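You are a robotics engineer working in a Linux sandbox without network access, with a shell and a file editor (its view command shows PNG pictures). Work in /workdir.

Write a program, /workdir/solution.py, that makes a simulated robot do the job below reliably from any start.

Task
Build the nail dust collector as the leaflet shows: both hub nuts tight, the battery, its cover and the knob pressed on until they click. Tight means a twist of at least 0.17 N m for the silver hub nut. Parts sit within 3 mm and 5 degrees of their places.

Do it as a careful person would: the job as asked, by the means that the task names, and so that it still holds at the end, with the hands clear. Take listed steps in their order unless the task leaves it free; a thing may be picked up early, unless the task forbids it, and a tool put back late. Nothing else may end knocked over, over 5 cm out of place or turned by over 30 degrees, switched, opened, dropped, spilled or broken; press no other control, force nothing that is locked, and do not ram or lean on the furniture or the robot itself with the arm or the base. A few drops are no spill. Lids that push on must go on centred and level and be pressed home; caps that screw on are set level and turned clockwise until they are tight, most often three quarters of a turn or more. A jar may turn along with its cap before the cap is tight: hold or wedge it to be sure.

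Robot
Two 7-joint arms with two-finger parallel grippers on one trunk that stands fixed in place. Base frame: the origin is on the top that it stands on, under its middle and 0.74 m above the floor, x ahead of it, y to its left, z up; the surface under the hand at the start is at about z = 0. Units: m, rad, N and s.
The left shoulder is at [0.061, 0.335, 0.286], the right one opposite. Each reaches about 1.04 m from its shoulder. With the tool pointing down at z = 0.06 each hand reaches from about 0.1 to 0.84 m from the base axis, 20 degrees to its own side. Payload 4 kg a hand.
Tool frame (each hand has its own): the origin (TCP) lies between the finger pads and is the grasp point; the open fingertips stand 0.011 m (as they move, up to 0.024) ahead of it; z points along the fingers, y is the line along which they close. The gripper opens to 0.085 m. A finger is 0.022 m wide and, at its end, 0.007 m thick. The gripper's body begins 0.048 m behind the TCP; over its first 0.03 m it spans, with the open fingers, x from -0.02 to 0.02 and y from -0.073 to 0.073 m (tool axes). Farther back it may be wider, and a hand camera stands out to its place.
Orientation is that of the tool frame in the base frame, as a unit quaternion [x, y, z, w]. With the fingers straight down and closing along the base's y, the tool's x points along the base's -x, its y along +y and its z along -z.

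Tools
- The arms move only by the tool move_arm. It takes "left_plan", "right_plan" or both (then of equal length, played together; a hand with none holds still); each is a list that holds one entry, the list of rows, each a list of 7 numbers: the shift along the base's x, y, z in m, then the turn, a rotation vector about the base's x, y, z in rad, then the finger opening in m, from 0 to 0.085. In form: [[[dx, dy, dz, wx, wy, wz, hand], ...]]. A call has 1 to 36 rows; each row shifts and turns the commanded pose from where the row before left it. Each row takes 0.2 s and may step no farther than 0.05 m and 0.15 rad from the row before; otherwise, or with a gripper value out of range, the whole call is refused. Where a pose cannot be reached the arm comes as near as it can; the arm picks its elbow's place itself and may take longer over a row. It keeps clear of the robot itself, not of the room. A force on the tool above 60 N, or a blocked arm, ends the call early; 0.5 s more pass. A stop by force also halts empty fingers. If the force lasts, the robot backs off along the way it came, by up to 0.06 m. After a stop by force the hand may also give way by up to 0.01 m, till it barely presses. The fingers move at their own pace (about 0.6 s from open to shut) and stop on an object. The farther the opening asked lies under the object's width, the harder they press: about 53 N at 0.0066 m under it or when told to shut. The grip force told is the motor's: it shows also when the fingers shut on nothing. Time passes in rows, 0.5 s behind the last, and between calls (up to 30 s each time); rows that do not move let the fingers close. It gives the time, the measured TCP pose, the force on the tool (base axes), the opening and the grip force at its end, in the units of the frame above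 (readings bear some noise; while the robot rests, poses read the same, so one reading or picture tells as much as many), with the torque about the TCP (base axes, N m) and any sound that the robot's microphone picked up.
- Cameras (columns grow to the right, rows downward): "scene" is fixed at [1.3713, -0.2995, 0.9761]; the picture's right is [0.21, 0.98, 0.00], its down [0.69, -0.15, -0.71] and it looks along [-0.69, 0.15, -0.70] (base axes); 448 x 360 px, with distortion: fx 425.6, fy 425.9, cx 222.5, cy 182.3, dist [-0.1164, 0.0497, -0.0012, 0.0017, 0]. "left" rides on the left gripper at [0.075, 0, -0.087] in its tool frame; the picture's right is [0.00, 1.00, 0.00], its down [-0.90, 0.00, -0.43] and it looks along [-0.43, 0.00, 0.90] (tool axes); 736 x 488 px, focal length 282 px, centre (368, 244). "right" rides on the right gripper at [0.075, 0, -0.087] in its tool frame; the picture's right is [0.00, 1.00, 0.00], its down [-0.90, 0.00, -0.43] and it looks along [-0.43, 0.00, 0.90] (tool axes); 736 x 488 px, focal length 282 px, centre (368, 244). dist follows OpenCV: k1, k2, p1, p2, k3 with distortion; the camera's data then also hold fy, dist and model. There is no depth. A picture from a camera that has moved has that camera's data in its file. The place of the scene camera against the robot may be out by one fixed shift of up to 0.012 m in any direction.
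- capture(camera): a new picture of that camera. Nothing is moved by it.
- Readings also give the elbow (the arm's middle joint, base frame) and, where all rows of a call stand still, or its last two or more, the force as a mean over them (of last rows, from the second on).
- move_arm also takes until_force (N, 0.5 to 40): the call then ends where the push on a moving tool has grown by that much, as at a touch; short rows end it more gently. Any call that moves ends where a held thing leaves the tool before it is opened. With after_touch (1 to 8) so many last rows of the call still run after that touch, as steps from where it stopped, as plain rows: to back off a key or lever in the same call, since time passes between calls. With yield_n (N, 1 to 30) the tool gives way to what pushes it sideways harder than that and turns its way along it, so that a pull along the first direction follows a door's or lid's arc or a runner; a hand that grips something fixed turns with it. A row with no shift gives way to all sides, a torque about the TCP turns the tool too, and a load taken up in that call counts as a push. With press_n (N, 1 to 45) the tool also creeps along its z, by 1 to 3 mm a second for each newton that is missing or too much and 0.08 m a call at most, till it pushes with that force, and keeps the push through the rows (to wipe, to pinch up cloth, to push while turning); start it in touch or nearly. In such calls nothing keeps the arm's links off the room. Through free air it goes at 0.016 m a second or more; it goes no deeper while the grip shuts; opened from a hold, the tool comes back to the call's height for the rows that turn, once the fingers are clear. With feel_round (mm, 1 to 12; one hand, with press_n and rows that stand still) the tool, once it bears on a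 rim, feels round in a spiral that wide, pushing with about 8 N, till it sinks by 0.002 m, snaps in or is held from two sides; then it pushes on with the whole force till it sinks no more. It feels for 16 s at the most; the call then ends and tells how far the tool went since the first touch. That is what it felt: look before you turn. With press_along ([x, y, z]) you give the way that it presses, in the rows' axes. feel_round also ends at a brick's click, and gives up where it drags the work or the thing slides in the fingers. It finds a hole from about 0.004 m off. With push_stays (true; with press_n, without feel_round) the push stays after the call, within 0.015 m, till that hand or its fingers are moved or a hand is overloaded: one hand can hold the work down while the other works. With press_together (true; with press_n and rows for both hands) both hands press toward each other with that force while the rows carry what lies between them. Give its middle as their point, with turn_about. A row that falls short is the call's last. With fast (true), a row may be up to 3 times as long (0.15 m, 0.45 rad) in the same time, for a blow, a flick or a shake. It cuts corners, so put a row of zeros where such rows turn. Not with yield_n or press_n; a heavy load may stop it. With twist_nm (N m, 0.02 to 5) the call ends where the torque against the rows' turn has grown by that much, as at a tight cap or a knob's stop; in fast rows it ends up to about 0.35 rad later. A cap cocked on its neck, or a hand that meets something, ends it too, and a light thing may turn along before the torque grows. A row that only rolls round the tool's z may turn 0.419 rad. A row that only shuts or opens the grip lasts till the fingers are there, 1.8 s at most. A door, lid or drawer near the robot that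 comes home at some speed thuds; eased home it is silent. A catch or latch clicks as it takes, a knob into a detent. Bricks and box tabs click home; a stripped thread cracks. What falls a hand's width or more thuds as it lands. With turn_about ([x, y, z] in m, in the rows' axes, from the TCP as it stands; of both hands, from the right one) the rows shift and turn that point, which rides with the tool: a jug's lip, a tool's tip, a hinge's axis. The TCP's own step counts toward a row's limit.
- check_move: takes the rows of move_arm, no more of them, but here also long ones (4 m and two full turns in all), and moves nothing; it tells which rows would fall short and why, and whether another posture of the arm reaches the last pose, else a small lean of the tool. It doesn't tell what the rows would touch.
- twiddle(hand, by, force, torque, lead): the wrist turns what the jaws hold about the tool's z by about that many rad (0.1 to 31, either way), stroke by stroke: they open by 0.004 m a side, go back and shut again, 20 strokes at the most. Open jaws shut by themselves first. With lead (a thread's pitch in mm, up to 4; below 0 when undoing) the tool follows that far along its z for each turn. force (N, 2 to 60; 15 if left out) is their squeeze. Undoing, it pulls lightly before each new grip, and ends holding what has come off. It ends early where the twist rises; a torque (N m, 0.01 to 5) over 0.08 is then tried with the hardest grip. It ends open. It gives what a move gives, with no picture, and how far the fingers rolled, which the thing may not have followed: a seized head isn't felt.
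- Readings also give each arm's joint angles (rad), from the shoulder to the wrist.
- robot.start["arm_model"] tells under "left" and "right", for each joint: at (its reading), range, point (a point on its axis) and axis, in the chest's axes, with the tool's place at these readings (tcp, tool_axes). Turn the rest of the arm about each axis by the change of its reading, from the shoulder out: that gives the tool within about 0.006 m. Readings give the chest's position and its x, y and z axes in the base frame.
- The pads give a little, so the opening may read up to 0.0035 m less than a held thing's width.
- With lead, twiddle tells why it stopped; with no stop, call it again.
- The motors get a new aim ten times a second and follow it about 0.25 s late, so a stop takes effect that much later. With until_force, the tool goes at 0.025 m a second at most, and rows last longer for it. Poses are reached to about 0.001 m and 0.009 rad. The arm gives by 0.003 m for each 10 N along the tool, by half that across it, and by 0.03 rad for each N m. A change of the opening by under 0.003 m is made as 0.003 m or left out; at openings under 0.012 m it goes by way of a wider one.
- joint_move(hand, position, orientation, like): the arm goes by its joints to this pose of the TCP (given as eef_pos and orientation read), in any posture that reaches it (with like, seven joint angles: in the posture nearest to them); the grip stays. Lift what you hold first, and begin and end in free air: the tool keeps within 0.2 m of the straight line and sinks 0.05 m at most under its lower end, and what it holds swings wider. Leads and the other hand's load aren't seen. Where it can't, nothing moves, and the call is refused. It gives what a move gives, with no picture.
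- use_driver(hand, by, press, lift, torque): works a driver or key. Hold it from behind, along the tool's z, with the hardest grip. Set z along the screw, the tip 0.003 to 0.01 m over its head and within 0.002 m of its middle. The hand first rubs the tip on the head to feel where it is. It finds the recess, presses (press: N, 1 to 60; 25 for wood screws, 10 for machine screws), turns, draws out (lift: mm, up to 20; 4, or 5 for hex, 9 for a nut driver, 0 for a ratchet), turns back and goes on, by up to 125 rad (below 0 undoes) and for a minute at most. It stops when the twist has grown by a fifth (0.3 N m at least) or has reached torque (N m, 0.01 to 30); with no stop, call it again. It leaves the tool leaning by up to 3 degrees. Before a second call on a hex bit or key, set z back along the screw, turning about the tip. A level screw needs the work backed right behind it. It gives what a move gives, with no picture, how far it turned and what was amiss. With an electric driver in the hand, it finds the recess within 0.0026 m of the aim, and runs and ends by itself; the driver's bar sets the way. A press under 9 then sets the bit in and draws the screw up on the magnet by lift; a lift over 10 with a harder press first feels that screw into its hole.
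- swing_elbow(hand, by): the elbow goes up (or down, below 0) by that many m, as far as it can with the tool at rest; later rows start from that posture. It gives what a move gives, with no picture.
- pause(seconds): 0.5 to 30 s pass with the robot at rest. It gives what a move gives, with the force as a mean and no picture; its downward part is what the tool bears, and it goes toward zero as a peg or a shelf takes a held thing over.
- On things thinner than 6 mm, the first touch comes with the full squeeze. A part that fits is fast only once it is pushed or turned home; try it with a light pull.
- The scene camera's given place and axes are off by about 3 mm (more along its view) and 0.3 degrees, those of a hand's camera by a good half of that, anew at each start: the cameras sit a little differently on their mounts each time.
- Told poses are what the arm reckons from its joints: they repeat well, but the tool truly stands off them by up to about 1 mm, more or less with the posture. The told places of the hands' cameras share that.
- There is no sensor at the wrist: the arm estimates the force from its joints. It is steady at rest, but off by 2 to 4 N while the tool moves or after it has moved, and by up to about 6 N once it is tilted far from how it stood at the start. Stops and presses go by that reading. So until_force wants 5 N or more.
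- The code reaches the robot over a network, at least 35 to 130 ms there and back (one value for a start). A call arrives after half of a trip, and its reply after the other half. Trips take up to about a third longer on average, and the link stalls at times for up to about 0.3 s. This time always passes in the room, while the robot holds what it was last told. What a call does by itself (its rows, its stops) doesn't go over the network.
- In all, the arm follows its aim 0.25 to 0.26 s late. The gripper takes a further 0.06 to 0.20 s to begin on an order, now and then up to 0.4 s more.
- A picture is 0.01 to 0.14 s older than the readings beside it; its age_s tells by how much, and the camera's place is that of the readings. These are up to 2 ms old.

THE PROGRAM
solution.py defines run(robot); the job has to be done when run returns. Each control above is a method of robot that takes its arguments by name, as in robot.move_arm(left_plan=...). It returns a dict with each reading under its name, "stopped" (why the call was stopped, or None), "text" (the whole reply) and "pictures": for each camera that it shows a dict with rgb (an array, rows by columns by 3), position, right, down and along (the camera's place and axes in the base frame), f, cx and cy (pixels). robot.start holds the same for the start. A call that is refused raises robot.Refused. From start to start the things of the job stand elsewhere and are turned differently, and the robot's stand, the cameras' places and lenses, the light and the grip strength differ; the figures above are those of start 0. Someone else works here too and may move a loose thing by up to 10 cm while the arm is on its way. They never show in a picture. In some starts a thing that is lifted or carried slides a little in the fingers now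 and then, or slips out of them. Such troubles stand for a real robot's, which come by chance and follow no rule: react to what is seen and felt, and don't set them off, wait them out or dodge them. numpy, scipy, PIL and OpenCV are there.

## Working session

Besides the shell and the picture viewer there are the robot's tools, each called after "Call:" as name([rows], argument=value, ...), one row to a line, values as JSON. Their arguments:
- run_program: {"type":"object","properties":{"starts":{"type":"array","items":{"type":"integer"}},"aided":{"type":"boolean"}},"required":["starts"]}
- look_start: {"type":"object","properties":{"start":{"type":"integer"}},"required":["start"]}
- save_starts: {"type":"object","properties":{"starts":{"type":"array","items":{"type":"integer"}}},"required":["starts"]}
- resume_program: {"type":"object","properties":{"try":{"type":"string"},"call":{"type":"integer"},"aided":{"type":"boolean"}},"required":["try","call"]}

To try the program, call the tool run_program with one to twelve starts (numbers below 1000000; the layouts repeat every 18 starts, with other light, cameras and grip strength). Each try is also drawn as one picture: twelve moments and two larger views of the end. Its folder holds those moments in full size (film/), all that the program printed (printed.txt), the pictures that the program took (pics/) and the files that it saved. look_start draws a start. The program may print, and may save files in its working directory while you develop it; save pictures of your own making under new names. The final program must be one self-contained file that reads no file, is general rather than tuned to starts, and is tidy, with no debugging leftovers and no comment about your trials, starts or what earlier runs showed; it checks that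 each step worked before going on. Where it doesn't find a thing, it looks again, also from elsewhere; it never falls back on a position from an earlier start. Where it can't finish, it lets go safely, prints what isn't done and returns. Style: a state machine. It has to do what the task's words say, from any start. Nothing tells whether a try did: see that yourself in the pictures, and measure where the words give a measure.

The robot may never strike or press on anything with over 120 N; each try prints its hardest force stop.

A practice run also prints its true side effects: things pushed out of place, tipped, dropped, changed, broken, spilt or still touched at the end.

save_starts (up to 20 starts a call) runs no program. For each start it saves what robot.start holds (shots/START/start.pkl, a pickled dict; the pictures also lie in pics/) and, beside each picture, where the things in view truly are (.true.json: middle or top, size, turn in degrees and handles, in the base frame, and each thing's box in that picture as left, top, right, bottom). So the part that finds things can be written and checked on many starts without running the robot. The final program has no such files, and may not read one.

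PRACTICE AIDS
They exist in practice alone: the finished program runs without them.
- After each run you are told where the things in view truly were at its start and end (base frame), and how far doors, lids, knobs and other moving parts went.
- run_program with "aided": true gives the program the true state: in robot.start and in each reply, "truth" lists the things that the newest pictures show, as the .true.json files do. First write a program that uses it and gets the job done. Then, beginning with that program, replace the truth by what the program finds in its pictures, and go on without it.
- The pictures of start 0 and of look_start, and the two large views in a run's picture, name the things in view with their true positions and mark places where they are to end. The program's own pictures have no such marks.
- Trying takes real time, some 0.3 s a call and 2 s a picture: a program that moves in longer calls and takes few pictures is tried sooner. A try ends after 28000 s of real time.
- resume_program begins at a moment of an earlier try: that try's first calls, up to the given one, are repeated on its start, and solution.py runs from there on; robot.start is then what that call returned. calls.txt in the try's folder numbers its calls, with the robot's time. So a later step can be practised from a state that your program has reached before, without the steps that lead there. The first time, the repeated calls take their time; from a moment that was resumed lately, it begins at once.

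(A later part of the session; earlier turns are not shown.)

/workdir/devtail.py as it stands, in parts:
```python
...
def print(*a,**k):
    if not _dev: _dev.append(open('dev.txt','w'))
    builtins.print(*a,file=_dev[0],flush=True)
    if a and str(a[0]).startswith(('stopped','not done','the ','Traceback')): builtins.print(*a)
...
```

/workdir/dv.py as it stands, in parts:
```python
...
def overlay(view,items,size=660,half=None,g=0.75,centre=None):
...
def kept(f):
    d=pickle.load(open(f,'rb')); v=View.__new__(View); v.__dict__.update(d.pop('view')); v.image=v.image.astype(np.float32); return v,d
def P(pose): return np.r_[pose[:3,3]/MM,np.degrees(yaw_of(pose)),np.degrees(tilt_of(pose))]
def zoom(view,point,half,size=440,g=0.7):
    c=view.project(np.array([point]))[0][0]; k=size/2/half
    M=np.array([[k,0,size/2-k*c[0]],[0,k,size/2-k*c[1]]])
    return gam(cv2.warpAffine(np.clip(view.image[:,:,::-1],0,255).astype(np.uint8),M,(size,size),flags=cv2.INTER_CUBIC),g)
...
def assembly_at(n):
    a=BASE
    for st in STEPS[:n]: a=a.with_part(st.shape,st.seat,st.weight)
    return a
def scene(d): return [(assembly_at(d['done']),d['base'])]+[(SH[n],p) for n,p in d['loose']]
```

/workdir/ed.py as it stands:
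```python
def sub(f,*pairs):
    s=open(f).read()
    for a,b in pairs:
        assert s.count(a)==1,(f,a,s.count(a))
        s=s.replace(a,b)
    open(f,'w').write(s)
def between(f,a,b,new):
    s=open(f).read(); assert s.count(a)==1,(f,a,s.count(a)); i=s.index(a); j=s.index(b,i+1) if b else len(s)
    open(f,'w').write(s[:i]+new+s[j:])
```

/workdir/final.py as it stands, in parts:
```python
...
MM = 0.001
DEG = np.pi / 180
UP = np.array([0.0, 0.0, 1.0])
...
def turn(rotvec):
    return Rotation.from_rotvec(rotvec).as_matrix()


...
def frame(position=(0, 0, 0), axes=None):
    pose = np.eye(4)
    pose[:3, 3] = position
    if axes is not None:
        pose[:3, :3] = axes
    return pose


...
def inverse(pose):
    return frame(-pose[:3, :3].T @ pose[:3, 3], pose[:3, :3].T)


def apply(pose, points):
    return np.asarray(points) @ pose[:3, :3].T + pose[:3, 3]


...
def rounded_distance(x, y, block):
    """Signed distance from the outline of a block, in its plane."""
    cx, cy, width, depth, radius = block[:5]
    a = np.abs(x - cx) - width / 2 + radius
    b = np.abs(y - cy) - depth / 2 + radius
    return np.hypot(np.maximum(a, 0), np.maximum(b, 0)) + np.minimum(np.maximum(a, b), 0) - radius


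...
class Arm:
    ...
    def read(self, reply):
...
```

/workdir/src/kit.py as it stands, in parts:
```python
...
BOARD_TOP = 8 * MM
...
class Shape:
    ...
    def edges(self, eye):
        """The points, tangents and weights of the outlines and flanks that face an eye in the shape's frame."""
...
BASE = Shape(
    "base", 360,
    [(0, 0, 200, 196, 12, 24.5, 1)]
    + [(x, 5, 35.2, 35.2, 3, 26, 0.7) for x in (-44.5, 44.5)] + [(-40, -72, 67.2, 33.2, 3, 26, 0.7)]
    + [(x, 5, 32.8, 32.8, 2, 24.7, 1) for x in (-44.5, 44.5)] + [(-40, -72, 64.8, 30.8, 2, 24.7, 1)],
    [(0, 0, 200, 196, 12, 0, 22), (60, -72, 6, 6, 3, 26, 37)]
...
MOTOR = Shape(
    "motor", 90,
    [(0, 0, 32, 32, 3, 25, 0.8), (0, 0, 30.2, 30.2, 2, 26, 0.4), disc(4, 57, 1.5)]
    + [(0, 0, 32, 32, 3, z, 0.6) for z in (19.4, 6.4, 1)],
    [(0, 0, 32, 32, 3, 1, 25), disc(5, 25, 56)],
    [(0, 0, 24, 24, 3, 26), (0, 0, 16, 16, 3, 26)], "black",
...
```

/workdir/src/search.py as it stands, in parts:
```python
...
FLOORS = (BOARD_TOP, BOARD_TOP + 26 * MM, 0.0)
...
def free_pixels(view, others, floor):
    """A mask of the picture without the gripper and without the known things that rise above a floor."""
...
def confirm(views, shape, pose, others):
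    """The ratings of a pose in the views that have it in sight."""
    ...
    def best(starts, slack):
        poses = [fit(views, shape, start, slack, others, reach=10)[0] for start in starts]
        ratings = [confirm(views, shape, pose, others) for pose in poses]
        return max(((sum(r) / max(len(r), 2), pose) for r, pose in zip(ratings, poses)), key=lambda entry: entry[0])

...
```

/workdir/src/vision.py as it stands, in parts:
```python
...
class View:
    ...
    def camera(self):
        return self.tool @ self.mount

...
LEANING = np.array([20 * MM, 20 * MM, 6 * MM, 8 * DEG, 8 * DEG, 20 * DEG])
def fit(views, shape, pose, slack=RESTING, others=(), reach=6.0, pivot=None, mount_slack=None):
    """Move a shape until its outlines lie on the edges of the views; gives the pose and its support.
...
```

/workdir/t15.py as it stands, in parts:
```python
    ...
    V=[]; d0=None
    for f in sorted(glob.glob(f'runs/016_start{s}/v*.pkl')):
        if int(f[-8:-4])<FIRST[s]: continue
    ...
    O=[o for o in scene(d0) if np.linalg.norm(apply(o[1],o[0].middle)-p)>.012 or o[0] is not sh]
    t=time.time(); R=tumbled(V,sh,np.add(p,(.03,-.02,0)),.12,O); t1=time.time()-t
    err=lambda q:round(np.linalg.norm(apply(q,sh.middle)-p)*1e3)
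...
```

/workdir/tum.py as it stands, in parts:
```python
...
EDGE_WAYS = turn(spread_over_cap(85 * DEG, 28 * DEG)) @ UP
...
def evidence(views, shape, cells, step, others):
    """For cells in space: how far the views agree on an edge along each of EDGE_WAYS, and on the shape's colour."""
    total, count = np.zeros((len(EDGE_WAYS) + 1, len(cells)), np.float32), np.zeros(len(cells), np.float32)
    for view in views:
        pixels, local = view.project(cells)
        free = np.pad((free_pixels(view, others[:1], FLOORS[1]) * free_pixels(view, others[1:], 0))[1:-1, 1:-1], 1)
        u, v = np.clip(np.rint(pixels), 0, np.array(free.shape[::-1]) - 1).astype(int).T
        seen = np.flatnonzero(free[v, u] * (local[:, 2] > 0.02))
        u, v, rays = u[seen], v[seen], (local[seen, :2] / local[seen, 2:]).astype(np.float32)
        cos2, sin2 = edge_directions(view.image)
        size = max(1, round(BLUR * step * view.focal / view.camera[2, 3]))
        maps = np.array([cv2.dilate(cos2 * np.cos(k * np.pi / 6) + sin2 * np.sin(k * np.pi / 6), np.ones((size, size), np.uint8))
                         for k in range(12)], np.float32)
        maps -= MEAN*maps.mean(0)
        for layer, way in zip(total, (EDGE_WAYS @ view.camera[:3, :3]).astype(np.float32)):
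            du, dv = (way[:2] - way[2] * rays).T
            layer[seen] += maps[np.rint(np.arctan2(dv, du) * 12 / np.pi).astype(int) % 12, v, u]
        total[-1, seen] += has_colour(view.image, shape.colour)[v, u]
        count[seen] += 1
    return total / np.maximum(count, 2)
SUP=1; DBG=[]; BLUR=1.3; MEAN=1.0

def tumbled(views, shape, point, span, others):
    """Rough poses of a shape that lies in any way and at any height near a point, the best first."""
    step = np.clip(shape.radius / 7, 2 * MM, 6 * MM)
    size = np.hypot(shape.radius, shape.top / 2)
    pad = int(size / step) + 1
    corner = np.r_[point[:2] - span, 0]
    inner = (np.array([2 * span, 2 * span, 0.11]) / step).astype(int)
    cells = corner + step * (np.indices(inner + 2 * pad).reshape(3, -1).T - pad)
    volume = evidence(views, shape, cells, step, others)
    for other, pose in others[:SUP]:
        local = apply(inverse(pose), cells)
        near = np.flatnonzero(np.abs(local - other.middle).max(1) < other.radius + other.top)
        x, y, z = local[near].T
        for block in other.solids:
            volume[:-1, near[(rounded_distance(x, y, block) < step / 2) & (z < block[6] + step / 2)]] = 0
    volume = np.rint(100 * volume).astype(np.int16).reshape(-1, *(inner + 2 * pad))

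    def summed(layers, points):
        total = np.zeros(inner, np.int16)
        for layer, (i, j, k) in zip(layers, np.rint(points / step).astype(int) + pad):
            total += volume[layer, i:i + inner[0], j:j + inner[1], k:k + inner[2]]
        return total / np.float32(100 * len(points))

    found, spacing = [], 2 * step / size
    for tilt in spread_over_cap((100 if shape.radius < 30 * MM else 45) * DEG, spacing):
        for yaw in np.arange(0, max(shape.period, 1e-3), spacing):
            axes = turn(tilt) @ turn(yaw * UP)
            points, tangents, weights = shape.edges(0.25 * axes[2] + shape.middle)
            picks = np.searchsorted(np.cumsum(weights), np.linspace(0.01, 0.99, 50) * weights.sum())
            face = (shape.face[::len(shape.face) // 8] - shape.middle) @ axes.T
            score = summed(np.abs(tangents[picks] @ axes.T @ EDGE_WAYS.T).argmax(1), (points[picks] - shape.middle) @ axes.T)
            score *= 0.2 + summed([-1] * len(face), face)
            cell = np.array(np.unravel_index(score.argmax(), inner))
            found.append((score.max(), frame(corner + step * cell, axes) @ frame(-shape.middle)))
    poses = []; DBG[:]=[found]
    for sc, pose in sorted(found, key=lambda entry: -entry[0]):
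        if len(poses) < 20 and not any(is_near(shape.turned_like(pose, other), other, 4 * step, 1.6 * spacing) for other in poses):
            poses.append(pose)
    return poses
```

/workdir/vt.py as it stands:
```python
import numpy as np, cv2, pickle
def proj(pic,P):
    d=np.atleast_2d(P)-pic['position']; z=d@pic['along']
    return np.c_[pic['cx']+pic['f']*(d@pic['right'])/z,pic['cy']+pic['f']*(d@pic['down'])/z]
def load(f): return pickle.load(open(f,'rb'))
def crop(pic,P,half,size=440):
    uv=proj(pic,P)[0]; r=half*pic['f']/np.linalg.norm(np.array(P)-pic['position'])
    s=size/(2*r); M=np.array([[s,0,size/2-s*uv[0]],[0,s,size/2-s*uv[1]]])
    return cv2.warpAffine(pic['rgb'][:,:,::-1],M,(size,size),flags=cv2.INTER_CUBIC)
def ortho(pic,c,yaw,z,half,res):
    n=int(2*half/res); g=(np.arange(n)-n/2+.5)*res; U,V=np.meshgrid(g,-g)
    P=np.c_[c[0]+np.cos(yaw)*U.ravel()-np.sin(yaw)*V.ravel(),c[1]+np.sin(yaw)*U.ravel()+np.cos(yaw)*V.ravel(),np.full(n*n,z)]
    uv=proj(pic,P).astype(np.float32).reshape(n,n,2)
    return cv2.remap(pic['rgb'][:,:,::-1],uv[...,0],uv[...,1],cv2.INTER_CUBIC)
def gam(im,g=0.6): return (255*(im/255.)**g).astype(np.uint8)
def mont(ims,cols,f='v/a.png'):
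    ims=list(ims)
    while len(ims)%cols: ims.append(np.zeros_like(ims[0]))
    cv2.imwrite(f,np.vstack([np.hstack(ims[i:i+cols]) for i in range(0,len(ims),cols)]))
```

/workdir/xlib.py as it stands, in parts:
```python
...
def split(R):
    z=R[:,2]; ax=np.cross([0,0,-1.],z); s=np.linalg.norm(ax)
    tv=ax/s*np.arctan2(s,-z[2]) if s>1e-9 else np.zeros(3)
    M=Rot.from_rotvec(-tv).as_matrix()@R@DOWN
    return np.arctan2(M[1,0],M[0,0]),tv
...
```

```bash
cd /workdir; python - <<'E'
from ed import *
between('tum.py','''            score = summed(np.abs''','''            cell = np''','''            points, tangents = (points[picks] - shape.middle) @ axes.T, tangents[picks] @ axes.T
            ways, alike = np.abs(tangents @ EDGE_WAYS.T).argmax(1), np.abs(tangents @ np.linalg.svd(tangents)[2][0])
            halves = np.split(alike.argsort(), [CUT])
            score = np.minimum(*(summed(ways[half], points[half]) for half in halves))
            score *= C0 + summed([-1] * len(face), face)
''')
sub('tum.py',('SUP=1;','SUP=0; CUT=18; C0=.2;'))
E
(python t15.py 'ONLY=(26,28,29,30,35,38)' > v/o1.txt & python t15.py 'ONLY=(26,28,29,30,35,38);C0=1;MEAN=.5' > v/o2.txt; wait); cat v/o1.txt v/o2.txt
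```

```text
26 motor 9 12.0s 9.2s [1, 4, 8, 8, 1, 1, 7, 14, 5, 39] best 5 0.78 1 66 false 0.37
   top 0.274 true [(0, 0.274), (1, 0.252)]
28 motor 7 10.5s 8.3s [97, 113, 60, 77, 104, 138, 96, 69, 134, 60] best 11 0.5 33 96 false 0.5
   top 0.171 true []
29 hub nut 12 8.5s 5.3s [25, 24, 30, 156, 54, 26, 80, 28, 31, 30] best 11 0.33 24 52 false 0.33
   top 0.369 true []
30 hub nut 12 7.2s 3.9s [27, 53, 27, 18, 77, 24, 70, 26, 30, 30] best 15 0.35 18 54 false 0.35
   top 0.351 true [(41, 0.177), (70, 0.151)]
35 impeller 10 1.4s 3.2s [3, 17, 121, 122, 13, 13, 126, 108, 33, 27] best 0 0.69 2 43 false 0.42
   top 0.164 true [(0, 0.164), (1, 0.12)]
38 hub nut 14 7.6s 3.9s [86, 126, 76, 179, 114, 56, 115, 57, 184, 66] best 8 0.38 189 40 false 0.38
   top 0.294 true []
26 motor 9 12.0s 9.7s [1, 4, 1, 8, 1, 8, 6, 5, 8, 8] best 12 0.78 1 66 false 0.44
   top 0.955 true [(0, 0.955), (1, 0.935)]
28 motor 7 10.3s 6.6s [96, 118, 104, 92, 79, 94, 98, 28, 62, 69] best 12 0.5 33 96 false 0.5
   top 0.738 true []
29 hub nut 12 9.1s 5.3s [24, 24, 30, 1, 25, 54, 26, 28, 156, 30] best 3 0.76 1 59 false 0.32
   top 1.009 true [(5, 0.878), (7, 0.81)]
30 hub nut 12 8.1s 5.7s [25, 18, 29, 3, 5, 25, 26, 3, 5, 25] best 4 0.46 5 32 false 0.41
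   top 0.991 true [(6, 0.84), (7, 0.821)]
35 impeller 10 1.6s 2.6s [3, 16, 13, 21, 19, 22, 51, 53, 27] best 0 0.69 2 43 false 0.36
   top 0.903 true [(0, 0.903), (1, 0.717)]
38 hub nut 14 7.4s 4.3s [76, 54, 69, 66, 86, 57, 67, 67, 67, 54] best 14 0.38 189 40 false 0.38
   top 0.763 true [(51, 0.553), (79, 0.494)]
```

```bash
cd /workdir; cat > t16.py <<'E'
exec(open('dv.py').read()); exec(open('tum.py').read())
s,sh,p=28,MOTOR,np.array((0.385,-0.023,0.024)); V=[]; d0=None
for f in sorted(glob.glob(f'runs/016_start{s}/v*.pkl')):
    if int(f[-8:-4])<78: continue
    v,d=kept(f)
    if d['state']!='survey': break
    d0=d0 or d
    if v.camera[2,3]>.265 and np.linalg.norm(v.camera[:3,3]-p)<.36 and all(np.linalg.norm(v.camera[:3,3]-w.camera[:3,3])>.01 for w in V): V.append(v)
O=scene(d0); best=[]
for yaw in np.arange(0,360,15)*DEG:
    q=frame(p,turn(yaw*UP)@turn((np.pi/2,0,0)))@frame(-sh.middle); q=fit(V[:3],sh,q,LEANING,O,reach=6,pivot=frame(sh.middle))[0]; best.append((np.mean(confirm(V[:3],sh,q,O) or [0]),q))
r,q=max(best,key=lambda e:e[0]); print(r,P(q),confirm(V,sh,q,O))
pts,tan,w=sh.edges(.25*q[2,:3]+sh.middle); picks=np.searchsorted(np.cumsum(w),np.linspace(.01,.99,50)*w.sum())
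E=evidence(V,sh,apply(q,pts[picks]),sh.radius/7,O); ways=np.abs(tan[picks]@q[:3,:3].T@EDGE_WAYS.T).argmax(1)
print(np.c_[pts[picks]/MM,E[ways,np.arange(50)]*100].round().astype(int).tolist()); print(evidence(V,sh,apply(q,sh.face),.003,O)[-1].mean())
ims=[]
for v in V[:4]:
    ims.append(overlay(v,[(sh,q,O)],300)); m=copy.copy(v); m.image=v.image*(free_pixels(v,O[:1],FLOORS[1])*free_pixels(v,O[1:],0))[...,None]; ims.append(zoom(m,p,45,300))
mont(ims,4)
E
python t16.py
```

```text
0.8401008430896212 [394.83   3.84  24.37 -21.11  90.47] [np.float64(0.8186658160385206), np.float64(0.8462818809850572), np.float64(0.8553548322452857), np.float64(0.634439021262487), np.float64(0.676853726507088), np.float64(0.7816006879560825), np.float64(0.8300290594588086)]
[[12, 16, 25, 10], [6, 16, 25, 17], [-1, 16, 25, 0], [-7, 16, 25, 0], [-12, 16, 25, 0], [-14, -16, 25, 0], [-8, -16, 25, 0], [-2, -16, 25, 7], [4, -16, 25, 10], [12, -16, 25, 16], [16, 2, 25, 28], [4, 15, 26, 0], [-9, 15, 26, 0], [-10, -15, 26, 0], [9, -15, 26, 17], [1, 2, 57, 2], [-2, 1, 57, 0], [0, -2, 57, 0], [13, 16, 19, 4], [6, 16, 19, 46], [-3, 16, 19, 0], [-12, 16, 19, 0], [12, 16, 6, 24], [4, 16, 6, 40], [-6, 16, 6, 46], [-13, 16, 6, 8], [10, 16, 1, 37], [2, 16, 1, 42], [-7, 16, 1, 44], [-15, 15, 1, -7], [-2, 0, 31, 0], [-2, 0, 36, 0], [-2, 0, 41, 0], [-2, 0, 46, 0], [-2, 0, 51, 0], [2, 0, 27, 0], [2, 0, 32, 0], [2, 0, 37, 0], [2, 0, 43, 0], [2, 0, 48, 0], [2, 0, 53, 0], [-16, 13, 4, 34], [-16, 13, 9, -7], [-16, 13, 14, 25], [-16, 13, 19, 0], [-16, 13, 24, 0], [16, 13, 7, 8], [16, 13, 12, 29], [16, 13, 17, 31], [16, 13, 22, 19]]
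0.25787035
```

View /workdir/v/a.png

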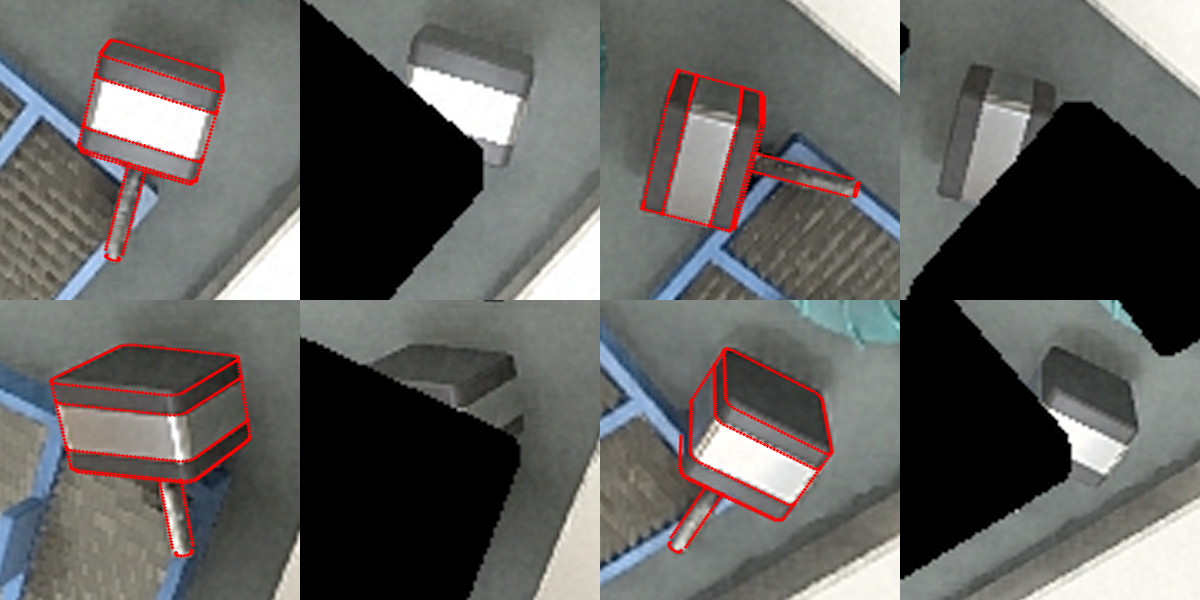

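```bash
cd /workdir; python - <<'E'
from ed import *
sub('tum.py',('free = np.pad((free_pixels(view, others[:1], FLOORS[1]) * free_pixels(view, others[1:], 0))[1:-1, 1:-1], 1)','free = np.pad(free_pixels(view, (), 0)[1:-1, 1:-1], 1)'),
('        maps -= MEAN*maps.mean(0)\n','        maps -= MEAN*maps.mean(0)\n        maps *= SOFT+(1-SOFT)*free_pixels(view, others[:1], FLOORS[1]) * free_pixels(view, others[1:], 0)\n'),
('SUP=0;','SOFT=1; SUP=0;'),('C0=.2','C0=1'),('MEAN=1.0','MEAN=.5'),
('            score *= C0 + summed([-1] * len(face), face)\n','            score *= plausible * (C0 + summed([-1] * len(face), face))\n'))
between('tum.py','    for other, pose in others[:SUP]','    volume = np.rint','''    centres = corner + step * np.indices(inner).reshape(3, -1).T
    room = centres[:, 2]
    for other, pose in others:
        x, y, z = apply(inverse(pose), centres).T
        for block in other.solids:
            room = np.minimum(room, np.maximum(rounded_distance(x, y, block), z - block[6]))
    plausible = ((room > LOW*min(shape.radius,shape.top)) & (room < size + BOARD_TOP)).reshape(inner)
''')
sub('tum.py',('SOFT=1;','LOW=.2; SOFT=1;'))
s=open('t15.py').read().replace("    t=time.time(); R=","    if s in(29,30): O[0]=(BASE2,O[0][1])\n    if s==38: O=[o for o in O]\n    t=time.time(); R=").replace("ims=[]\n","ims=[]; BASE2=assembly_at(4); BASE2.solids=BASE2.solids.copy(); BASE2.solids[[0,len(BASE.solids)-1],6]=.012\n",1)
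open('t15.py','w').write(s)
E
(python t15.py 'ONLY=(25,26,28,29,30,33,35,38)' > v/o1.txt & python t15.py 'ONLY=(25,26,28,29,30,33,35,38);SOFT=.6' > v/o2.txt; wait); cat v/o1.txt v/o2.txt | grep -v top
```

```text
25 impeller 2 0.5s 0.7s [3, 7, 11, 15, 7, 5, 21, 10] best 0 0.67 1 0 false 0.43
26 motor 9 11.4s 7.9s [1, 4, 1, 8, 146, 189, 6, 1, 8, 8] best 16 0.81 153 2 false 0.81
28 motor 7 11.6s 5.9s [180, 182, 6, 183, 180, 7, 28, 53, 81, 62] best 2 0.78 1 90 false 0.44
29 hub nut 12 11.3s 5.6s [24, 24, 30, 1, 25, 54, 26, 28, 80, 80] best 3 0.76 1 59 false 0.32
30 hub nut 12 9.7s 5.7s [25, 18, 29, 3, 5, 24, 26, 3, 5, 25] best 4 0.46 5 32 false 0.41
33 impeller 11 2.0s 2.2s [3, 12, 3, 3, 12, 12] best 3 0.88 1 10 false 0.44
35 impeller 10 2.3s 2.8s [3, 116, 126, 102, 111, 129, 112, 16, 22, 112] best 0 0.69 2 43 false 0.39
38 hub nut 14 9.4s 6.5s [2, 2, 72, 4, 6, 114, 67, 2, 7, 50] best 0 0.83 1 90 false 0.31
25 impeller 2 0.5s 0.5s [5, 15, 7, 15, 16, 10, 12] best 1 0.67 1 0 false 0.4
26 motor 9 11.0s 9.6s [1, 4, 1, 8, 6, 1, 8, 8, 8, 5] best 11 0.78 1 66 false 0.44
28 motor 7 12.4s 8.0s [96, 97, 118, 92, 94, 102, 77, 96, 137, 28] best 16 0.78 1 90 false 0.44
29 hub nut 12 11.3s 5.1s [24, 24, 30, 1, 25, 54, 26, 28, 30, 22] best 3 0.76 1 59 false 0.32
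30 hub nut 12 10.4s 5.5s [25, 18, 29, 3, 5, 24, 26, 3, 5, 25] best 4 0.46 5 32 false 0.41
33 impeller 11 2.3s 2.0s [3, 3, 7, 3, 15, 12] best 0 0.88 1 10 false 0.39
35 impeller 10 1.5s 2.7s [3, 23, 116, 129, 126, 16, 22, 19, 21, 20] best 0 0.69 2 43 false 0.4
38 hub nut 14 9.5s 5.6s [72, 67, 50, 67, 180, 53, 54, 61, 59, 65] best 12 0.83 1 90 false 0.41
```

```bash
cd /workdir; python - <<'E'
import pickle,numpy as np
np.set_printoptions(precision=3,suppress=True,linewidth=150)
d=pickle.load(open('shots/0/start.pkl','rb')); m=d['arm_model']['right']
for k,v in m.items(): print(k,np.array(v).round(3).tolist())
E
grep -h "joint angles" runs/018_start*/log.txt | sed 's/.*\[//; s/\]//' | python -c "
import sys,numpy as np
A=np.array([[float(x) for x in l.split(',')] for l in sys.stdin]); print(A.min(0),A.max(0))"; grep -h -A6 check_move runs/00*/log.txt | head -20; ls runs/016_start26/s*.pkl runs/016_start28/s* | tr '\n' ' '; for s in 25 26 28 31 33 35 37 38; do echo $s; grep -E "^== .*(recover)" runs/016_start$s/dev.txt | tail -2; done
```

```text
at [-0.251, 0.207, -0.73, 1.539, 0.139, 1.448, 2.656]
range [[-3.054, 3.054], [-2.199, 2.199], [-3.054, 3.054], [0.035, 2.531], [-3.054, 3.054], [-2.042, 2.042], [-3.054, 3.054]]
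point [[0.06, -0.33, -0.128], [0.059, -0.335, 0.0], [0.099, -0.352, 0.206], [0.138, -0.357, 0.413], [0.318, -0.255, 0.388], [0.411, -0.206, 0.375], [0.411, -0.206, 0.208]]
axis [[0.0, 0.0, 1.0], [0.248, 0.969, 0.0], [-0.2, 0.051, -0.979], [-0.447, 0.884, 0.137], [-0.878, -0.463, 0.122], [-0.467, 0.884, -0.001], [-0.001, 0.0, 1.0]]
[-0.857 -0.529 -1.557  0.374 -1.936  0.36  -2.986] [2.32  1.229 1.414 2.454 0.728 1.766 2.646]
runs/016_start26/s0000.pkl runs/016_start26/s0006.pkl runs/016_start26/s0020.pkl runs/016_start26/s0038.pkl runs/016_start26/s0042.pkl runs/016_start26/s0047.pkl runs/016_start26/s0050.pkl runs/016_start26/s0051.pkl runs/016_start26/s0217.pkl runs/016_start26/s0221.pkl runs/016_start26/s0226.pkl runs/016_start26/s0228.pkl runs/016_start26/s0230.pkl runs/016_start26/s0235.pkl runs/016_start26/s0239.pkl runs/016_start28/s0000.pkl runs/016_start28/s0006.pkl runs/016_start28/s0020.pkl runs/016_start28/s0038.pkl runs/016_start28/s0042.pkl runs/016_start28/s0047.pkl runs/016_start28/s0049.pkl runs/016_start28/s0051.pkl runs/016_start28/s0058.pkl runs/016_start28/s0062.pkl runs/016_start28/s0066.pkl runs/016_start28/s0071.pkl runs/016_start28/s0074.pkl runs/016_start28/s0075.pkl runs/016_start28/solution.py 25
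== 1 recover call 90 t 159.9 real 282
== 2 recover call 141 t 237.1 real 398
26
== 0 recover call 50 t 109.3 real 194
28
== 1 recover call 74 t 144.4 real 250
31
== 8 recover call 491 t 1119.1 real 1683
== 9 recover call 572 t 1232.7 real 1806
33
== 1 recover call 73 t 143.5 real 258
== 2 recover call 125 t 228.2 real 384
35
== 2 recover call 170 t 282.0 real 425
== 3 recover call 223 t 362.4 real 518
37
== 10 recover call 555 t 1187.3 real 1749
== 13 recover call 655 t 1345.2 real 1938
38
== 4 recover call 250 t 401.9 real 552
== 5 recover call 488 t 940.4 real 1224Traceback (most recent call last):
  File "<stdin>", line 4, in <module>
numpy._core._exceptions._UFuncOutputCastingError: Cannot cast ufunc 'multiply' output from dtype('float64') to dtype('bool') with casting rule 'same_kind'
```

```bash
cd /workdir && ls && wc -l src/* solution.py && cat build.sh && diff -r src src_old6 | head -200
```

```text
build.sh
devtail.py
dv.py
ed.py
final.py
margins.py
pics
rep.sh
runs
shots
slips.py
solution.py
src
src_old1
src_old2
src_old3
src_old4
src_old5
src_old6
start0
t.py
t10.py
t11.py
t12.py
t13.py
t14.py
t15.py
t16.py
t2.py
t3.py
t4.py
t5.py
t6.py
t7.py
t8.py
t9.py
tum.py
v
vt.py
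x1.py
x2.py
x3.py
x4.py
x5.py
x6.py
x7.py
x8.py
xh.py
xlib.py
   141 src/arm.py
   125 src/geom.py
   444 src/job.py
   177 src/kit.py
   124 src/plan.py
   162 src/search.py
   171 src/vision.py
  1326 solution.py
  2670 total
#!/bin/bash
# build.sh [final | dev [python lines to append]]
cd /workdir
cat src/geom.py src/kit.py src/vision.py src/search.py src/arm.py src/plan.py src/job.py > final.py
if [ "$1" = final ]; then cp final.py solution.py; else cat final.py devtail.py > solution.py; echo "$2" >> solution.py; fi
python -c "import solution" && wc -l final.py
diff -r src/kit.py src_old6/kit.py
15,16c15
<     A column (width, corner radius, bottom, top) is a piece whose flanks show. The clarity is the
<     share of the outlines that shows against the part's own colour.
---
>     The clarity is the share of the outlines that shows against the part's own colour.
19,20c18
<     def __init__(self, name, period, outlines, blocks, face, colour, grips=(), bulk=(), mark=None, columns=(),
<                  clarity=1.0):
---
>     def __init__(self, name, period, outlines, blocks, face, colour, grips=(), bulk=(), mark=None, clarity=1.0):
26d23
<         self.middle = self.top / 2 * UP
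35,36d31
<         self.columns = [(rounded_outline(0, 0, *np.array([width, width, radius, 0, 0.5]) * MM)[0],
<                          np.arange(bottom, top) * MM) for width, radius, bottom, top in columns]
39,51d33
<     def edges(self, eye):
<         """The points, tangents and weights of the outlines and flanks that face an eye in the shape's frame."""
<         edges = [(self.points, self.tangents, self.weights)]
<         for ring, heights in self.columns:
<             bearings = np.angle((eye - ring) @ (1, 1j, 0) * (eye @ (1, -1j, 0)))
<             for flank in ring[[bearings.argmin(), bearings.argmax()]] if np.ptp(bearings) < 1 else ():
<                 edges.append((flank + np.outer(heights, UP), np.tile(UP, (len(heights), 1)), np.ones(len(heights))))
<         points, tangents, weights = map(np.concatenate, zip(*edges))
<         rays = (eye - points) / np.linalg.norm(eye - points, axis=1, keepdims=True)
<         weights = weights * np.linalg.norm(np.cross(tangents, rays), axis=1)
<         keep = ~hidden(points, eye, self.blocks, -0.2 * MM)
<         return points[keep], tangents[keep], weights[keep]
< 
87c69
<     [(0, 0, 32, 32, 3, 1, 25), disc(5, 25, 56)],
---
>     [(0, 0, 32, 32, 3, 1, 25), disc(5.6, 25, 56)],
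89c71
<     [(0, 0, 12, 0, 32, 0)], mark=(0, 31, 56), columns=[(5, 2.5, 27, 56), (32, 3, 2, 25)], clarity=0.88)
---
>     [(0, 0, 12, 0, 32, 0)], mark=(0, 31, 56))
101c83
<     [(0, 0, 1.7, 0, 24, 0)], mark=(4.8, 12, 12), columns=[(24.4, 12.2, 1, 12)])
---
>     [(0, 0, 1.7, 0, 24, 0)], mark=(4.8, 12, 12))
113c95
<     [(0, 0, 4, 0, 24, 0)], columns=[(22.6, 11.3, 4, 16)])
---
>     [(0, 0, 4, 0, 24, 0)])
diff -r src/search.py src_old6/search.py
37,38d36
<     eye = apply(inverse(pose), view.camera[:3, 3])
<     facing = eye[2] > 0.5 * np.linalg.norm(eye)
40,43c38,41
<     brightness = rgb.mean(1)
<     shade, matching = np.median(brightness), has_colour(rgb, shape.colour)
<     if facing and shape.colour in ("black", "silver"):
<         matching &= np.abs(brightness - np.roll(brightness, 1)) < 8 + 0.1 * shade
---
>     shade = np.median(rgb.mean(1))
>     matching = has_colour(rgb, shape.colour)
>     if shape.colour in ("black", "silver"):
>         matching &= np.abs(rgb.mean(1) - shade) < 15 + 0.2 * shade
46c44
<     if facing and shape.mark is not None and view.sees(apply(pose, shape.mark), others).all():
---
>     if shape.mark is not None and view.sees(apply(pose, shape.mark), others).all():
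diff -r src/vision.py src_old6/vision.py
75,77c75,79
<         points, tangents, weights = shape.edges(apply(inverse(pose), view.camera[:3, 3]))
<         keep = view.sees(apply(pose, points), others)
<         self.points, self.weights = points[keep], weights[keep]
---
>         eye = apply(inverse(pose), view.camera[:3, 3])
>         keep = ~hidden(shape.points, eye, shape.blocks, -0.2 * MM)
>         keep[keep] = view.sees(apply(pose, shape.points[keep]), others)
>         self.index = np.flatnonzero(keep)
>         self.points, self.weights = shape.points[keep], shape.weights[keep]
81c83
<         along = view.project(apply(pose, self.points + 0.1 * MM * tangents[keep]))[0] - self.pixels
---
>         along = view.project(apply(pose, self.points + 0.1 * MM * shape.tangents[keep]))[0] - self.pixels
```

```bash
cd /workdir && cat src/geom.py src/kit.py
```

```text
import copy
from collections import Counter

import cv2
import numpy as np
from scipy.spatial.transform import Rotation

MM = 0.001
DEG = np.pi / 180
UP = np.array([0.0, 0.0, 1.0])


# ---------------------------------------------------------------- geometry

def wrap(angle, period=2 * np.pi):
    return (angle + period / 2) % period - period / 2


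def turn(rotvec):
    return Rotation.from_rotvec(rotvec).as_matrix()


def rotvec_of(matrix):
    return Rotation.from_matrix(matrix).as_rotvec()


def frame(position=(0, 0, 0), axes=None):
    pose = np.eye(4)
    pose[:3, 3] = position
    if axes is not None:
        pose[:3, :3] = axes
    return pose


def level(x, y, z, yaw=0.0):
    return frame((x, y, z), turn(yaw * UP))


def inverse(pose):
    return frame(-pose[:3, :3].T @ pose[:3, 3], pose[:3, :3].T)


def apply(pose, points):
    return np.asarray(points) @ pose[:3, :3].T + pose[:3, 3]


def shifted(pose, shift):
    return frame(pose[:3, 3] + shift, pose[:3, :3])


def at_height(pose, z):
    return shifted(pose, (z - pose[2, 3]) * UP)


def yaw_of(pose):
    return np.arctan2(pose[1, 0] - pose[0, 1], pose[0, 0] + pose[1, 1])


def tilt_of(pose):
    return np.arccos(np.clip(pose[2, 2], -1, 1))


def gap_between(a, b):
    return np.linalg.norm(a[:2, 3] - b[:2, 3])


def is_near(a, b, distance, angle):
    between = inverse(a) @ b
    return np.linalg.norm(between[:3, 3]) < distance and np.linalg.norm(rotvec_of(between[:3, :3])) < angle


def rounded_distance(x, y, block):
    """Signed distance from the outline of a block, in its plane."""
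    cx, cy, width, depth, radius = block[:5]
    a = np.abs(x - cx) - width / 2 + radius
    b = np.abs(y - cy) - depth / 2 + radius
    return np.hypot(np.maximum(a, 0), np.maximum(b, 0)) + np.minimum(np.maximum(a, b), 0) - radius


def rounded_outline(cx, cy, width, depth, radius, z, spacing):
    """Evenly spaced points and their tangents, anticlockwise round a rounded rectangle."""
    half = np.array([width / 2 - radius, depth / 2 - radius])
    points, tangents = [], []
    for side, signs in enumerate(((1, 1), (-1, 1), (-1, -1), (1, -1))):
        start = side * np.pi / 2
        corner = half * signs
        count = int(round(radius * np.pi / 2 / spacing))
        count = max(count, 4) if half.max() < 1e-6 else count
        for angle in start + (np.arange(count) + 0.5) / max(count, 1) * np.pi / 2:
            points.append(corner + radius * np.array([np.cos(angle), np.sin(angle)]))
            tangents.append([-np.sin(angle), np.cos(angle)])
        outward = np.array([-np.sin(start), np.cos(start)])
        along = np.array([-outward[1], outward[0]])
        length = 2 * half[side % 2]
        count = int(round(length / spacing))
        for travel in (np.arange(count) + 0.5) / max(count, 1) * length:
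            points.append(corner + radius * outward + travel * along)
            tangents.append(along)
    points, tangents = np.array(points), np.array(tangents)
    return np.c_[points + (cx, cy), np.full(len(points), z)], np.c_[tangents, np.zeros(len(points))]


def helix(diameter, bottom, top):
    angles = np.arange(12) * np.pi / 6
    return np.c_[diameter / 2 * np.cos(angles), diameter / 2 * np.sin(angles), np.linspace(bottom, top, 12)]


def hidden(points, eye, blocks, margin):
    """Which points are screened from the eye by upright blocks, all given in one frame."""
    ray = eye - points
    ray[np.abs(ray) < 1e-9] = 1e-9
    screened = np.zeros(len(points), bool)
    for block in blocks:
        cx, cy, width, depth, _, bottom, top = block
        low = np.array([cx - width / 2, cy - depth / 2, bottom]) - margin
        high = np.array([cx + width / 2, cy + depth / 2, top]) + margin
        a, b = (low - points) / ray, (high - points) / ray
        enter = np.maximum(np.minimum(a, b).max(1), 0)
        leave = np.minimum(np.maximum(a, b).min(1), 1)
        hit = np.flatnonzero((enter < leave) & ~screened)
        steps = enter[hit, None] + (leave - enter)[hit, None] * np.linspace(0.02, 0.98, 9)
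        x, y = (points[hit, k, None] + steps * ray[hit, k, None] for k in (0, 1))
        screened[hit] = (rounded_distance(x, y, block) < margin).any(1)
    return screened


# ---------------------------------------------------------------- the kit

BOARD_TOP = 8 * MM
BOARD = np.array([0, -62, 650, 340, 20]) * MM


class Shape:
    """A part's model, given in mm with the origin in the middle of its underside.

    An outline is (x, y, width, depth, corner radius, z, weight), a block is (x, y, width, depth,
    corner radius, bottom, top). Blocks screen the view; with the bulk they are what a finger can hit.
    The face shows the part's colour; the mark is a shaft or bore (diameter, bottom, top) that stands
    out from the face. A grip is (x, y, fingertip height, heading, width, cost).
    A column (width, corner radius, bottom, top) is a piece whose flanks show. The clarity is the
    share of the outlines that shows against the part's own colour.
    """

    def __init__(self, name, period, outlines, blocks, face, colour, grips=(), bulk=(), mark=None, columns=(),
                 clarity=1.0):
        self.name, self.period, self.colour, self.grips, self.clarity = name, period * DEG, colour, grips, clarity
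        self.blocks = np.array(blocks, float) * MM
        self.solids = np.array([*blocks, *bulk], float) * MM
        self.height = outlines[0][5] * MM
        self.top = self.blocks[:, 6].max()
        self.middle = self.top / 2 * UP
        self.radius = np.hypot(*outlines[0][2:4]) / 2 * MM if period else outlines[0][2] / 2 * MM
        spacing = np.clip(self.radius / 25, 1 * MM, 2.5 * MM)
        traced = [rounded_outline(*np.array(outline[:6], float) * MM, spacing) for outline in outlines]
        self.points = np.vstack([points for points, _ in traced])
        self.tangents = np.vstack([tangents for _, tangents in traced])
        self.weights = np.concatenate([np.full(len(t[0]), float(o[6])) for t, o in zip(traced, outlines)])
        self.face = np.vstack([rounded_outline(*np.array(ring, float) * MM, 2 * spacing)[0] for ring in face])
        self.mark = None if mark is None else helix(*np.array(mark, float) * MM)
        self.columns = [(rounded_outline(0, 0, *np.array([width, width, radius, 0, 0.5]) * MM)[0],
                         np.arange(bottom, top) * MM) for width, radius, bottom, top in columns]
        self.footprint = traced[0][0] * (1, 1, 0)

    def edges(self, eye):
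        """The points, tangents and weights of the outlines and flanks that face an eye in the shape's frame."""
        edges = [(self.points, self.tangents, self.weights)]
        for ring, heights in self.columns:
            bearings = np.angle((eye - ring) @ (1, 1j, 0) * (eye @ (1, -1j, 0)))
            for flank in ring[[bearings.argmin(), bearings.argmax()]] if np.ptp(bearings) < 1 else ():
                edges.append((flank + np.outer(heights, UP), np.tile(UP, (len(heights), 1)), np.ones(len(heights))))
        points, tangents, weights = map(np.concatenate, zip(*edges))
        rays = (eye - points) / np.linalg.norm(eye - points, axis=1, keepdims=True)
        weights = weights * np.linalg.norm(np.cross(tangents, rays), axis=1)
        keep = ~hidden(points, eye, self.blocks, -0.2 * MM)
        return points[keep], tangents[keep], weights[keep]

    def turned_like(self, pose, other):
        """Of the poses that look the same for this shape, the one that is turned most like another."""
        spin = wrap(yaw_of(other) - yaw_of(pose))
        return pose @ level(0, 0, 0, spin - wrap(spin, self.period) if self.period else spin)

    def with_part(self, part, seat, weight):
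        """This shape with a part fixed to it, whose outlines count by the weight."""
        whole = copy.copy(self)
        offset = np.r_[seat[:2], 0, 0, 0, seat[2], seat[2]]
        whole.blocks = np.vstack([self.blocks, part.blocks + offset])
        whole.solids = np.vstack([self.solids, part.solids + offset])
        whole.points = np.vstack([self.points, part.points + seat])
        whole.tangents = np.vstack([self.tangents, part.tangents])
        whole.weights = np.r_[self.weights, weight * part.weights]
        return whole


def disc(diameter, *rest):
    return (0, 0, diameter, diameter, diameter / 2) + rest


BASE = Shape(
    "base", 360,
    [(0, 0, 200, 196, 12, 24.5, 1)]
    + [(x, 5, 35.2, 35.2, 3, 26, 0.7) for x in (-44.5, 44.5)] + [(-40, -72, 67.2, 33.2, 3, 26, 0.7)]
    + [(x, 5, 32.8, 32.8, 2, 24.7, 1) for x in (-44.5, 44.5)] + [(-40, -72, 64.8, 30.8, 2, 24.7, 1)],
    [(0, 0, 200, 196, 12, 0, 22), (60, -72, 6, 6, 3, 26, 37)]
    + [(x, 76, 9.4, 9.4, 4.7, 26, 42) for x in (-50, 50)]
    + [(x, y, 8, 8, 0, 26, 34) for x in (-82.5, 82.5) for y in (-33, 43)],
    [(0, 0, 186, 184, 10, 26), (0, 10, 30, 100, 5, 26)], "white",
    bulk=[(0, 0, 200, 196, 12, 0, 26)])
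MOTOR = Shape(
    "motor", 90,
    [(0, 0, 32, 32, 3, 25, 0.8), (0, 0, 30.2, 30.2, 2, 26, 0.4), disc(4, 57, 1.5)]
    + [(0, 0, 32, 32, 3, z, 0.6) for z in (19.4, 6.4, 1)],
    [(0, 0, 32, 32, 3, 1, 25), disc(5, 25, 56)],
    [(0, 0, 24, 24, 3, 26), (0, 0, 16, 16, 3, 26)], "black",
    [(0, 0, 12, 0, 32, 0)], mark=(0, 31, 56), columns=[(5, 2.5, 27, 56), (32, 3, 2, 25)], clarity=0.88)
IMPELLER = Shape(
    "impeller", 0,
    [disc(72, 2, 0.5), disc(20, 19.7, 1), disc(6.4, 20, 1)],
    [disc(20, 0, 19.5), disc(72, 0, 2)],
    [disc(14, 20), disc(40, 2), disc(60, 2)], "teal",
    [(0, 0, 10.5, 0, 20, 0)], [disc(72, 0, 9)])
NUT = Shape(
    "hub nut", 0,
    [disc(24.4, 12, 1), disc(6.3, 12, 1.5), disc(24, 0, 0.3)],
    [disc(24, 0, 12)],
    [disc(13, 12), disc(18, 12)], "silver",
    [(0, 0, 1.7, 0, 24, 0)], mark=(4.8, 12, 12), columns=[(24.4, 12.2, 1, 12)])
BATTERY = Shape(
    "battery", 180,
    [(0, 0, 64, 30, 3, 23, 1), (0, 0, 62.4, 28.3, 2, 24, 0.5), (0, 0, 64, 30, 3, 0.6, 0.8)],
    [(0, 0, 64, 30, 3, 1, 23)],
    [(0, 0, 56, 23, 2, 24), (0, 0, 40, 2, 0, 24)], "orange",
    [(0, 0, 10, 0, 30, 0), (0, 0, 10, 90, 64, 1)])
KNOB = Shape(
    "knob", 0,
    [disc(22, 16, 1), disc(23.7, 0, 1)],
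    [disc(22, 0, 16), disc(23.7, 0, 3)],
    [disc(4, 16), disc(10, 16), disc(16, 16)], "black",
    [(0, 0, 4, 0, 24, 0)], columns=[(22.6, 11.3, 4, 16)])
COVER = Shape(
    "battery cover", 180,
    [(0, 0, 72, 38, 5, 12.2, 1), (0, 0, 68.5, 34.4, 3.5, 14, 0.5), (0, 0, 72, 38, 5, 0.3, 0.8)],
    [(0, 0, 72, 38, 5, 0, 12.2), (0, 0, 68.5, 34.4, 3.5, 12, 14)],
    [(0, 0, 62, 28, 3, 14), (0, 0, 44, 10, 0, 14)], "pink",
    [(0, 0, 2.5, 0, 38, 0), (0, 0, 2.5, 90, 72, 1)])
SHROUD = Shape(
    "shroud", 180,
    [(0, 0, 182, 93, 5, 75, 1), (0, 0, 174, 85, 1, 74, 0.7), (0, 0, 4, 85, 0, 66.7, 0.5),
     (0, 0, 182, 93, 5, 0, 1)],
    [(0, y, 174, 4, 0, 0, 74) for y in (-44.5, 44.5)] + [(x, 0, 4, 85, 0, 0, 74) for x in (-89, 89)]
    + [(0, 0, 4, 85, 0, 0, 66.7)],
    [(0, 0, 178, 89, 3, 75), (0, 0, 174, 85, 0, 62)], "pink",
    [(0, 0, 48, 90, 4, 0), (89, 0, 55, 90, 4, 2)] + [(x, 44.5, 55, 0, 4, 1) for x in (-20, 20)])
FILTER = Shape(
    "filter", 180,
    [(0, 0, 83, 83, 3, 12, 1)] + [(x, 0, 36, 76, 0, 12, 1) for x in (-20, 20)] + [(0, 0, 83, 83, 3, 0, 0.5)],
    [(0, 0, 83, 83, 3, 0, 12), (0, 0, 4, 28, 0, 12, 25)],
    [(0, 0, 79.5, 79.5, 1, 12), (0, 0, 0.5, 76, 0, 12)], "blue",
    [(0, 0, 14, 90, 4, 0), (0, 0, 14, 0, 28, 2)])
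GRILLE = Shape(
    "grille", 180,
    [(0, 0, 182, 93, 6, 8.3, 1), (0, 0, 165.6, 76.6, 0, 8.3, 0.8)],
    [(0, 0, 182, 93, 6, 6, 8.3), (0, 0, 172, 83, 2, 0, 6), (0, 0, 6, 32, 0, 8, 20)],
    [(0, 0, 174, 85, 3, 8.3)], "steel",
    [(0, 0, 10, 90, 6, 0), (0, 0, 10, 0, 32, 2)])
REST = Shape(
    "wrist rest", 180,
    [(0, 0, 160, 34, 12, 72, 1), (0, 0, 156, 30.4, 11, 76.6, 0.4), (0, 0, 145.8, 20, 9, 80, 1),
     (0, 0, 158, 34, 10, 0, 1)],
    [(0, 0, 160, 34, 12, 20, 72), (0, 0, 158, 34, 10, 0, 20), (0, 0, 145.8, 20, 9, 72, 80)],
    [(0, 0, 150, 25, 10, 78), (0, 0, 130, 8, 3, 80)], "maroon",
    [(0, 0, 68, 0, 34, 0)], clarity=0.8)


class Step:
    """A step of the leaflet. Places and the heights of the part's underside are in mm on the base.

    The part meets its guides at entry, goes down to stop in the fingers and ends at home. Its
    outlines then help to place later parts, by a weight that is low where it sits loosely.
    """

    def __init__(self, shape, x, y, entry, stop, home, finish=None, push=10, weight=0.5):
        self.shape, self.finish, self.push, self.weight = shape, finish, push, weight
        self.seat = np.array([x, y, home]) * MM
        self.entry, self.stop = entry * MM, stop * MM

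    def place(self, base, pose, height):
        """The pose over the seat that a part reaches from its own with the least turn."""
        return self.shape.turned_like(base @ level(*self.seat[:2], height), pose)


FANS = (-44.5, 44.5)
STEPS = (
    [Step(MOTOR, x, 5, 26, 16, 12) for x in FANS]
    + [Step(IMPELLER, x, 5, 69, 38, 38) for x in FANS]
    + [Step(NUT, x, 5, 69, 64, 58, "screw") for x in FANS]
    + [Step(BATTERY, -40, -72, 26, 19, 12, "click", push=22),
       Step(KNOB, 60, -72, 37, 27, 26, "click"),
       Step(COVER, -40, -72, 36, 27, 26, "click"),
       Step(SHROUD, 0, 5, 34, 26, 26, weight=1.0)]
    + [Step(FILTER, x, 5, 101, 74, 74, weight=0.02) for x in FANS]
    + [Step(GRILLE, 0, 5, 101, 95, 95, weight=0.1),
       Step(REST, 0, 76, 42, 37.5, 26, "sink")])
```

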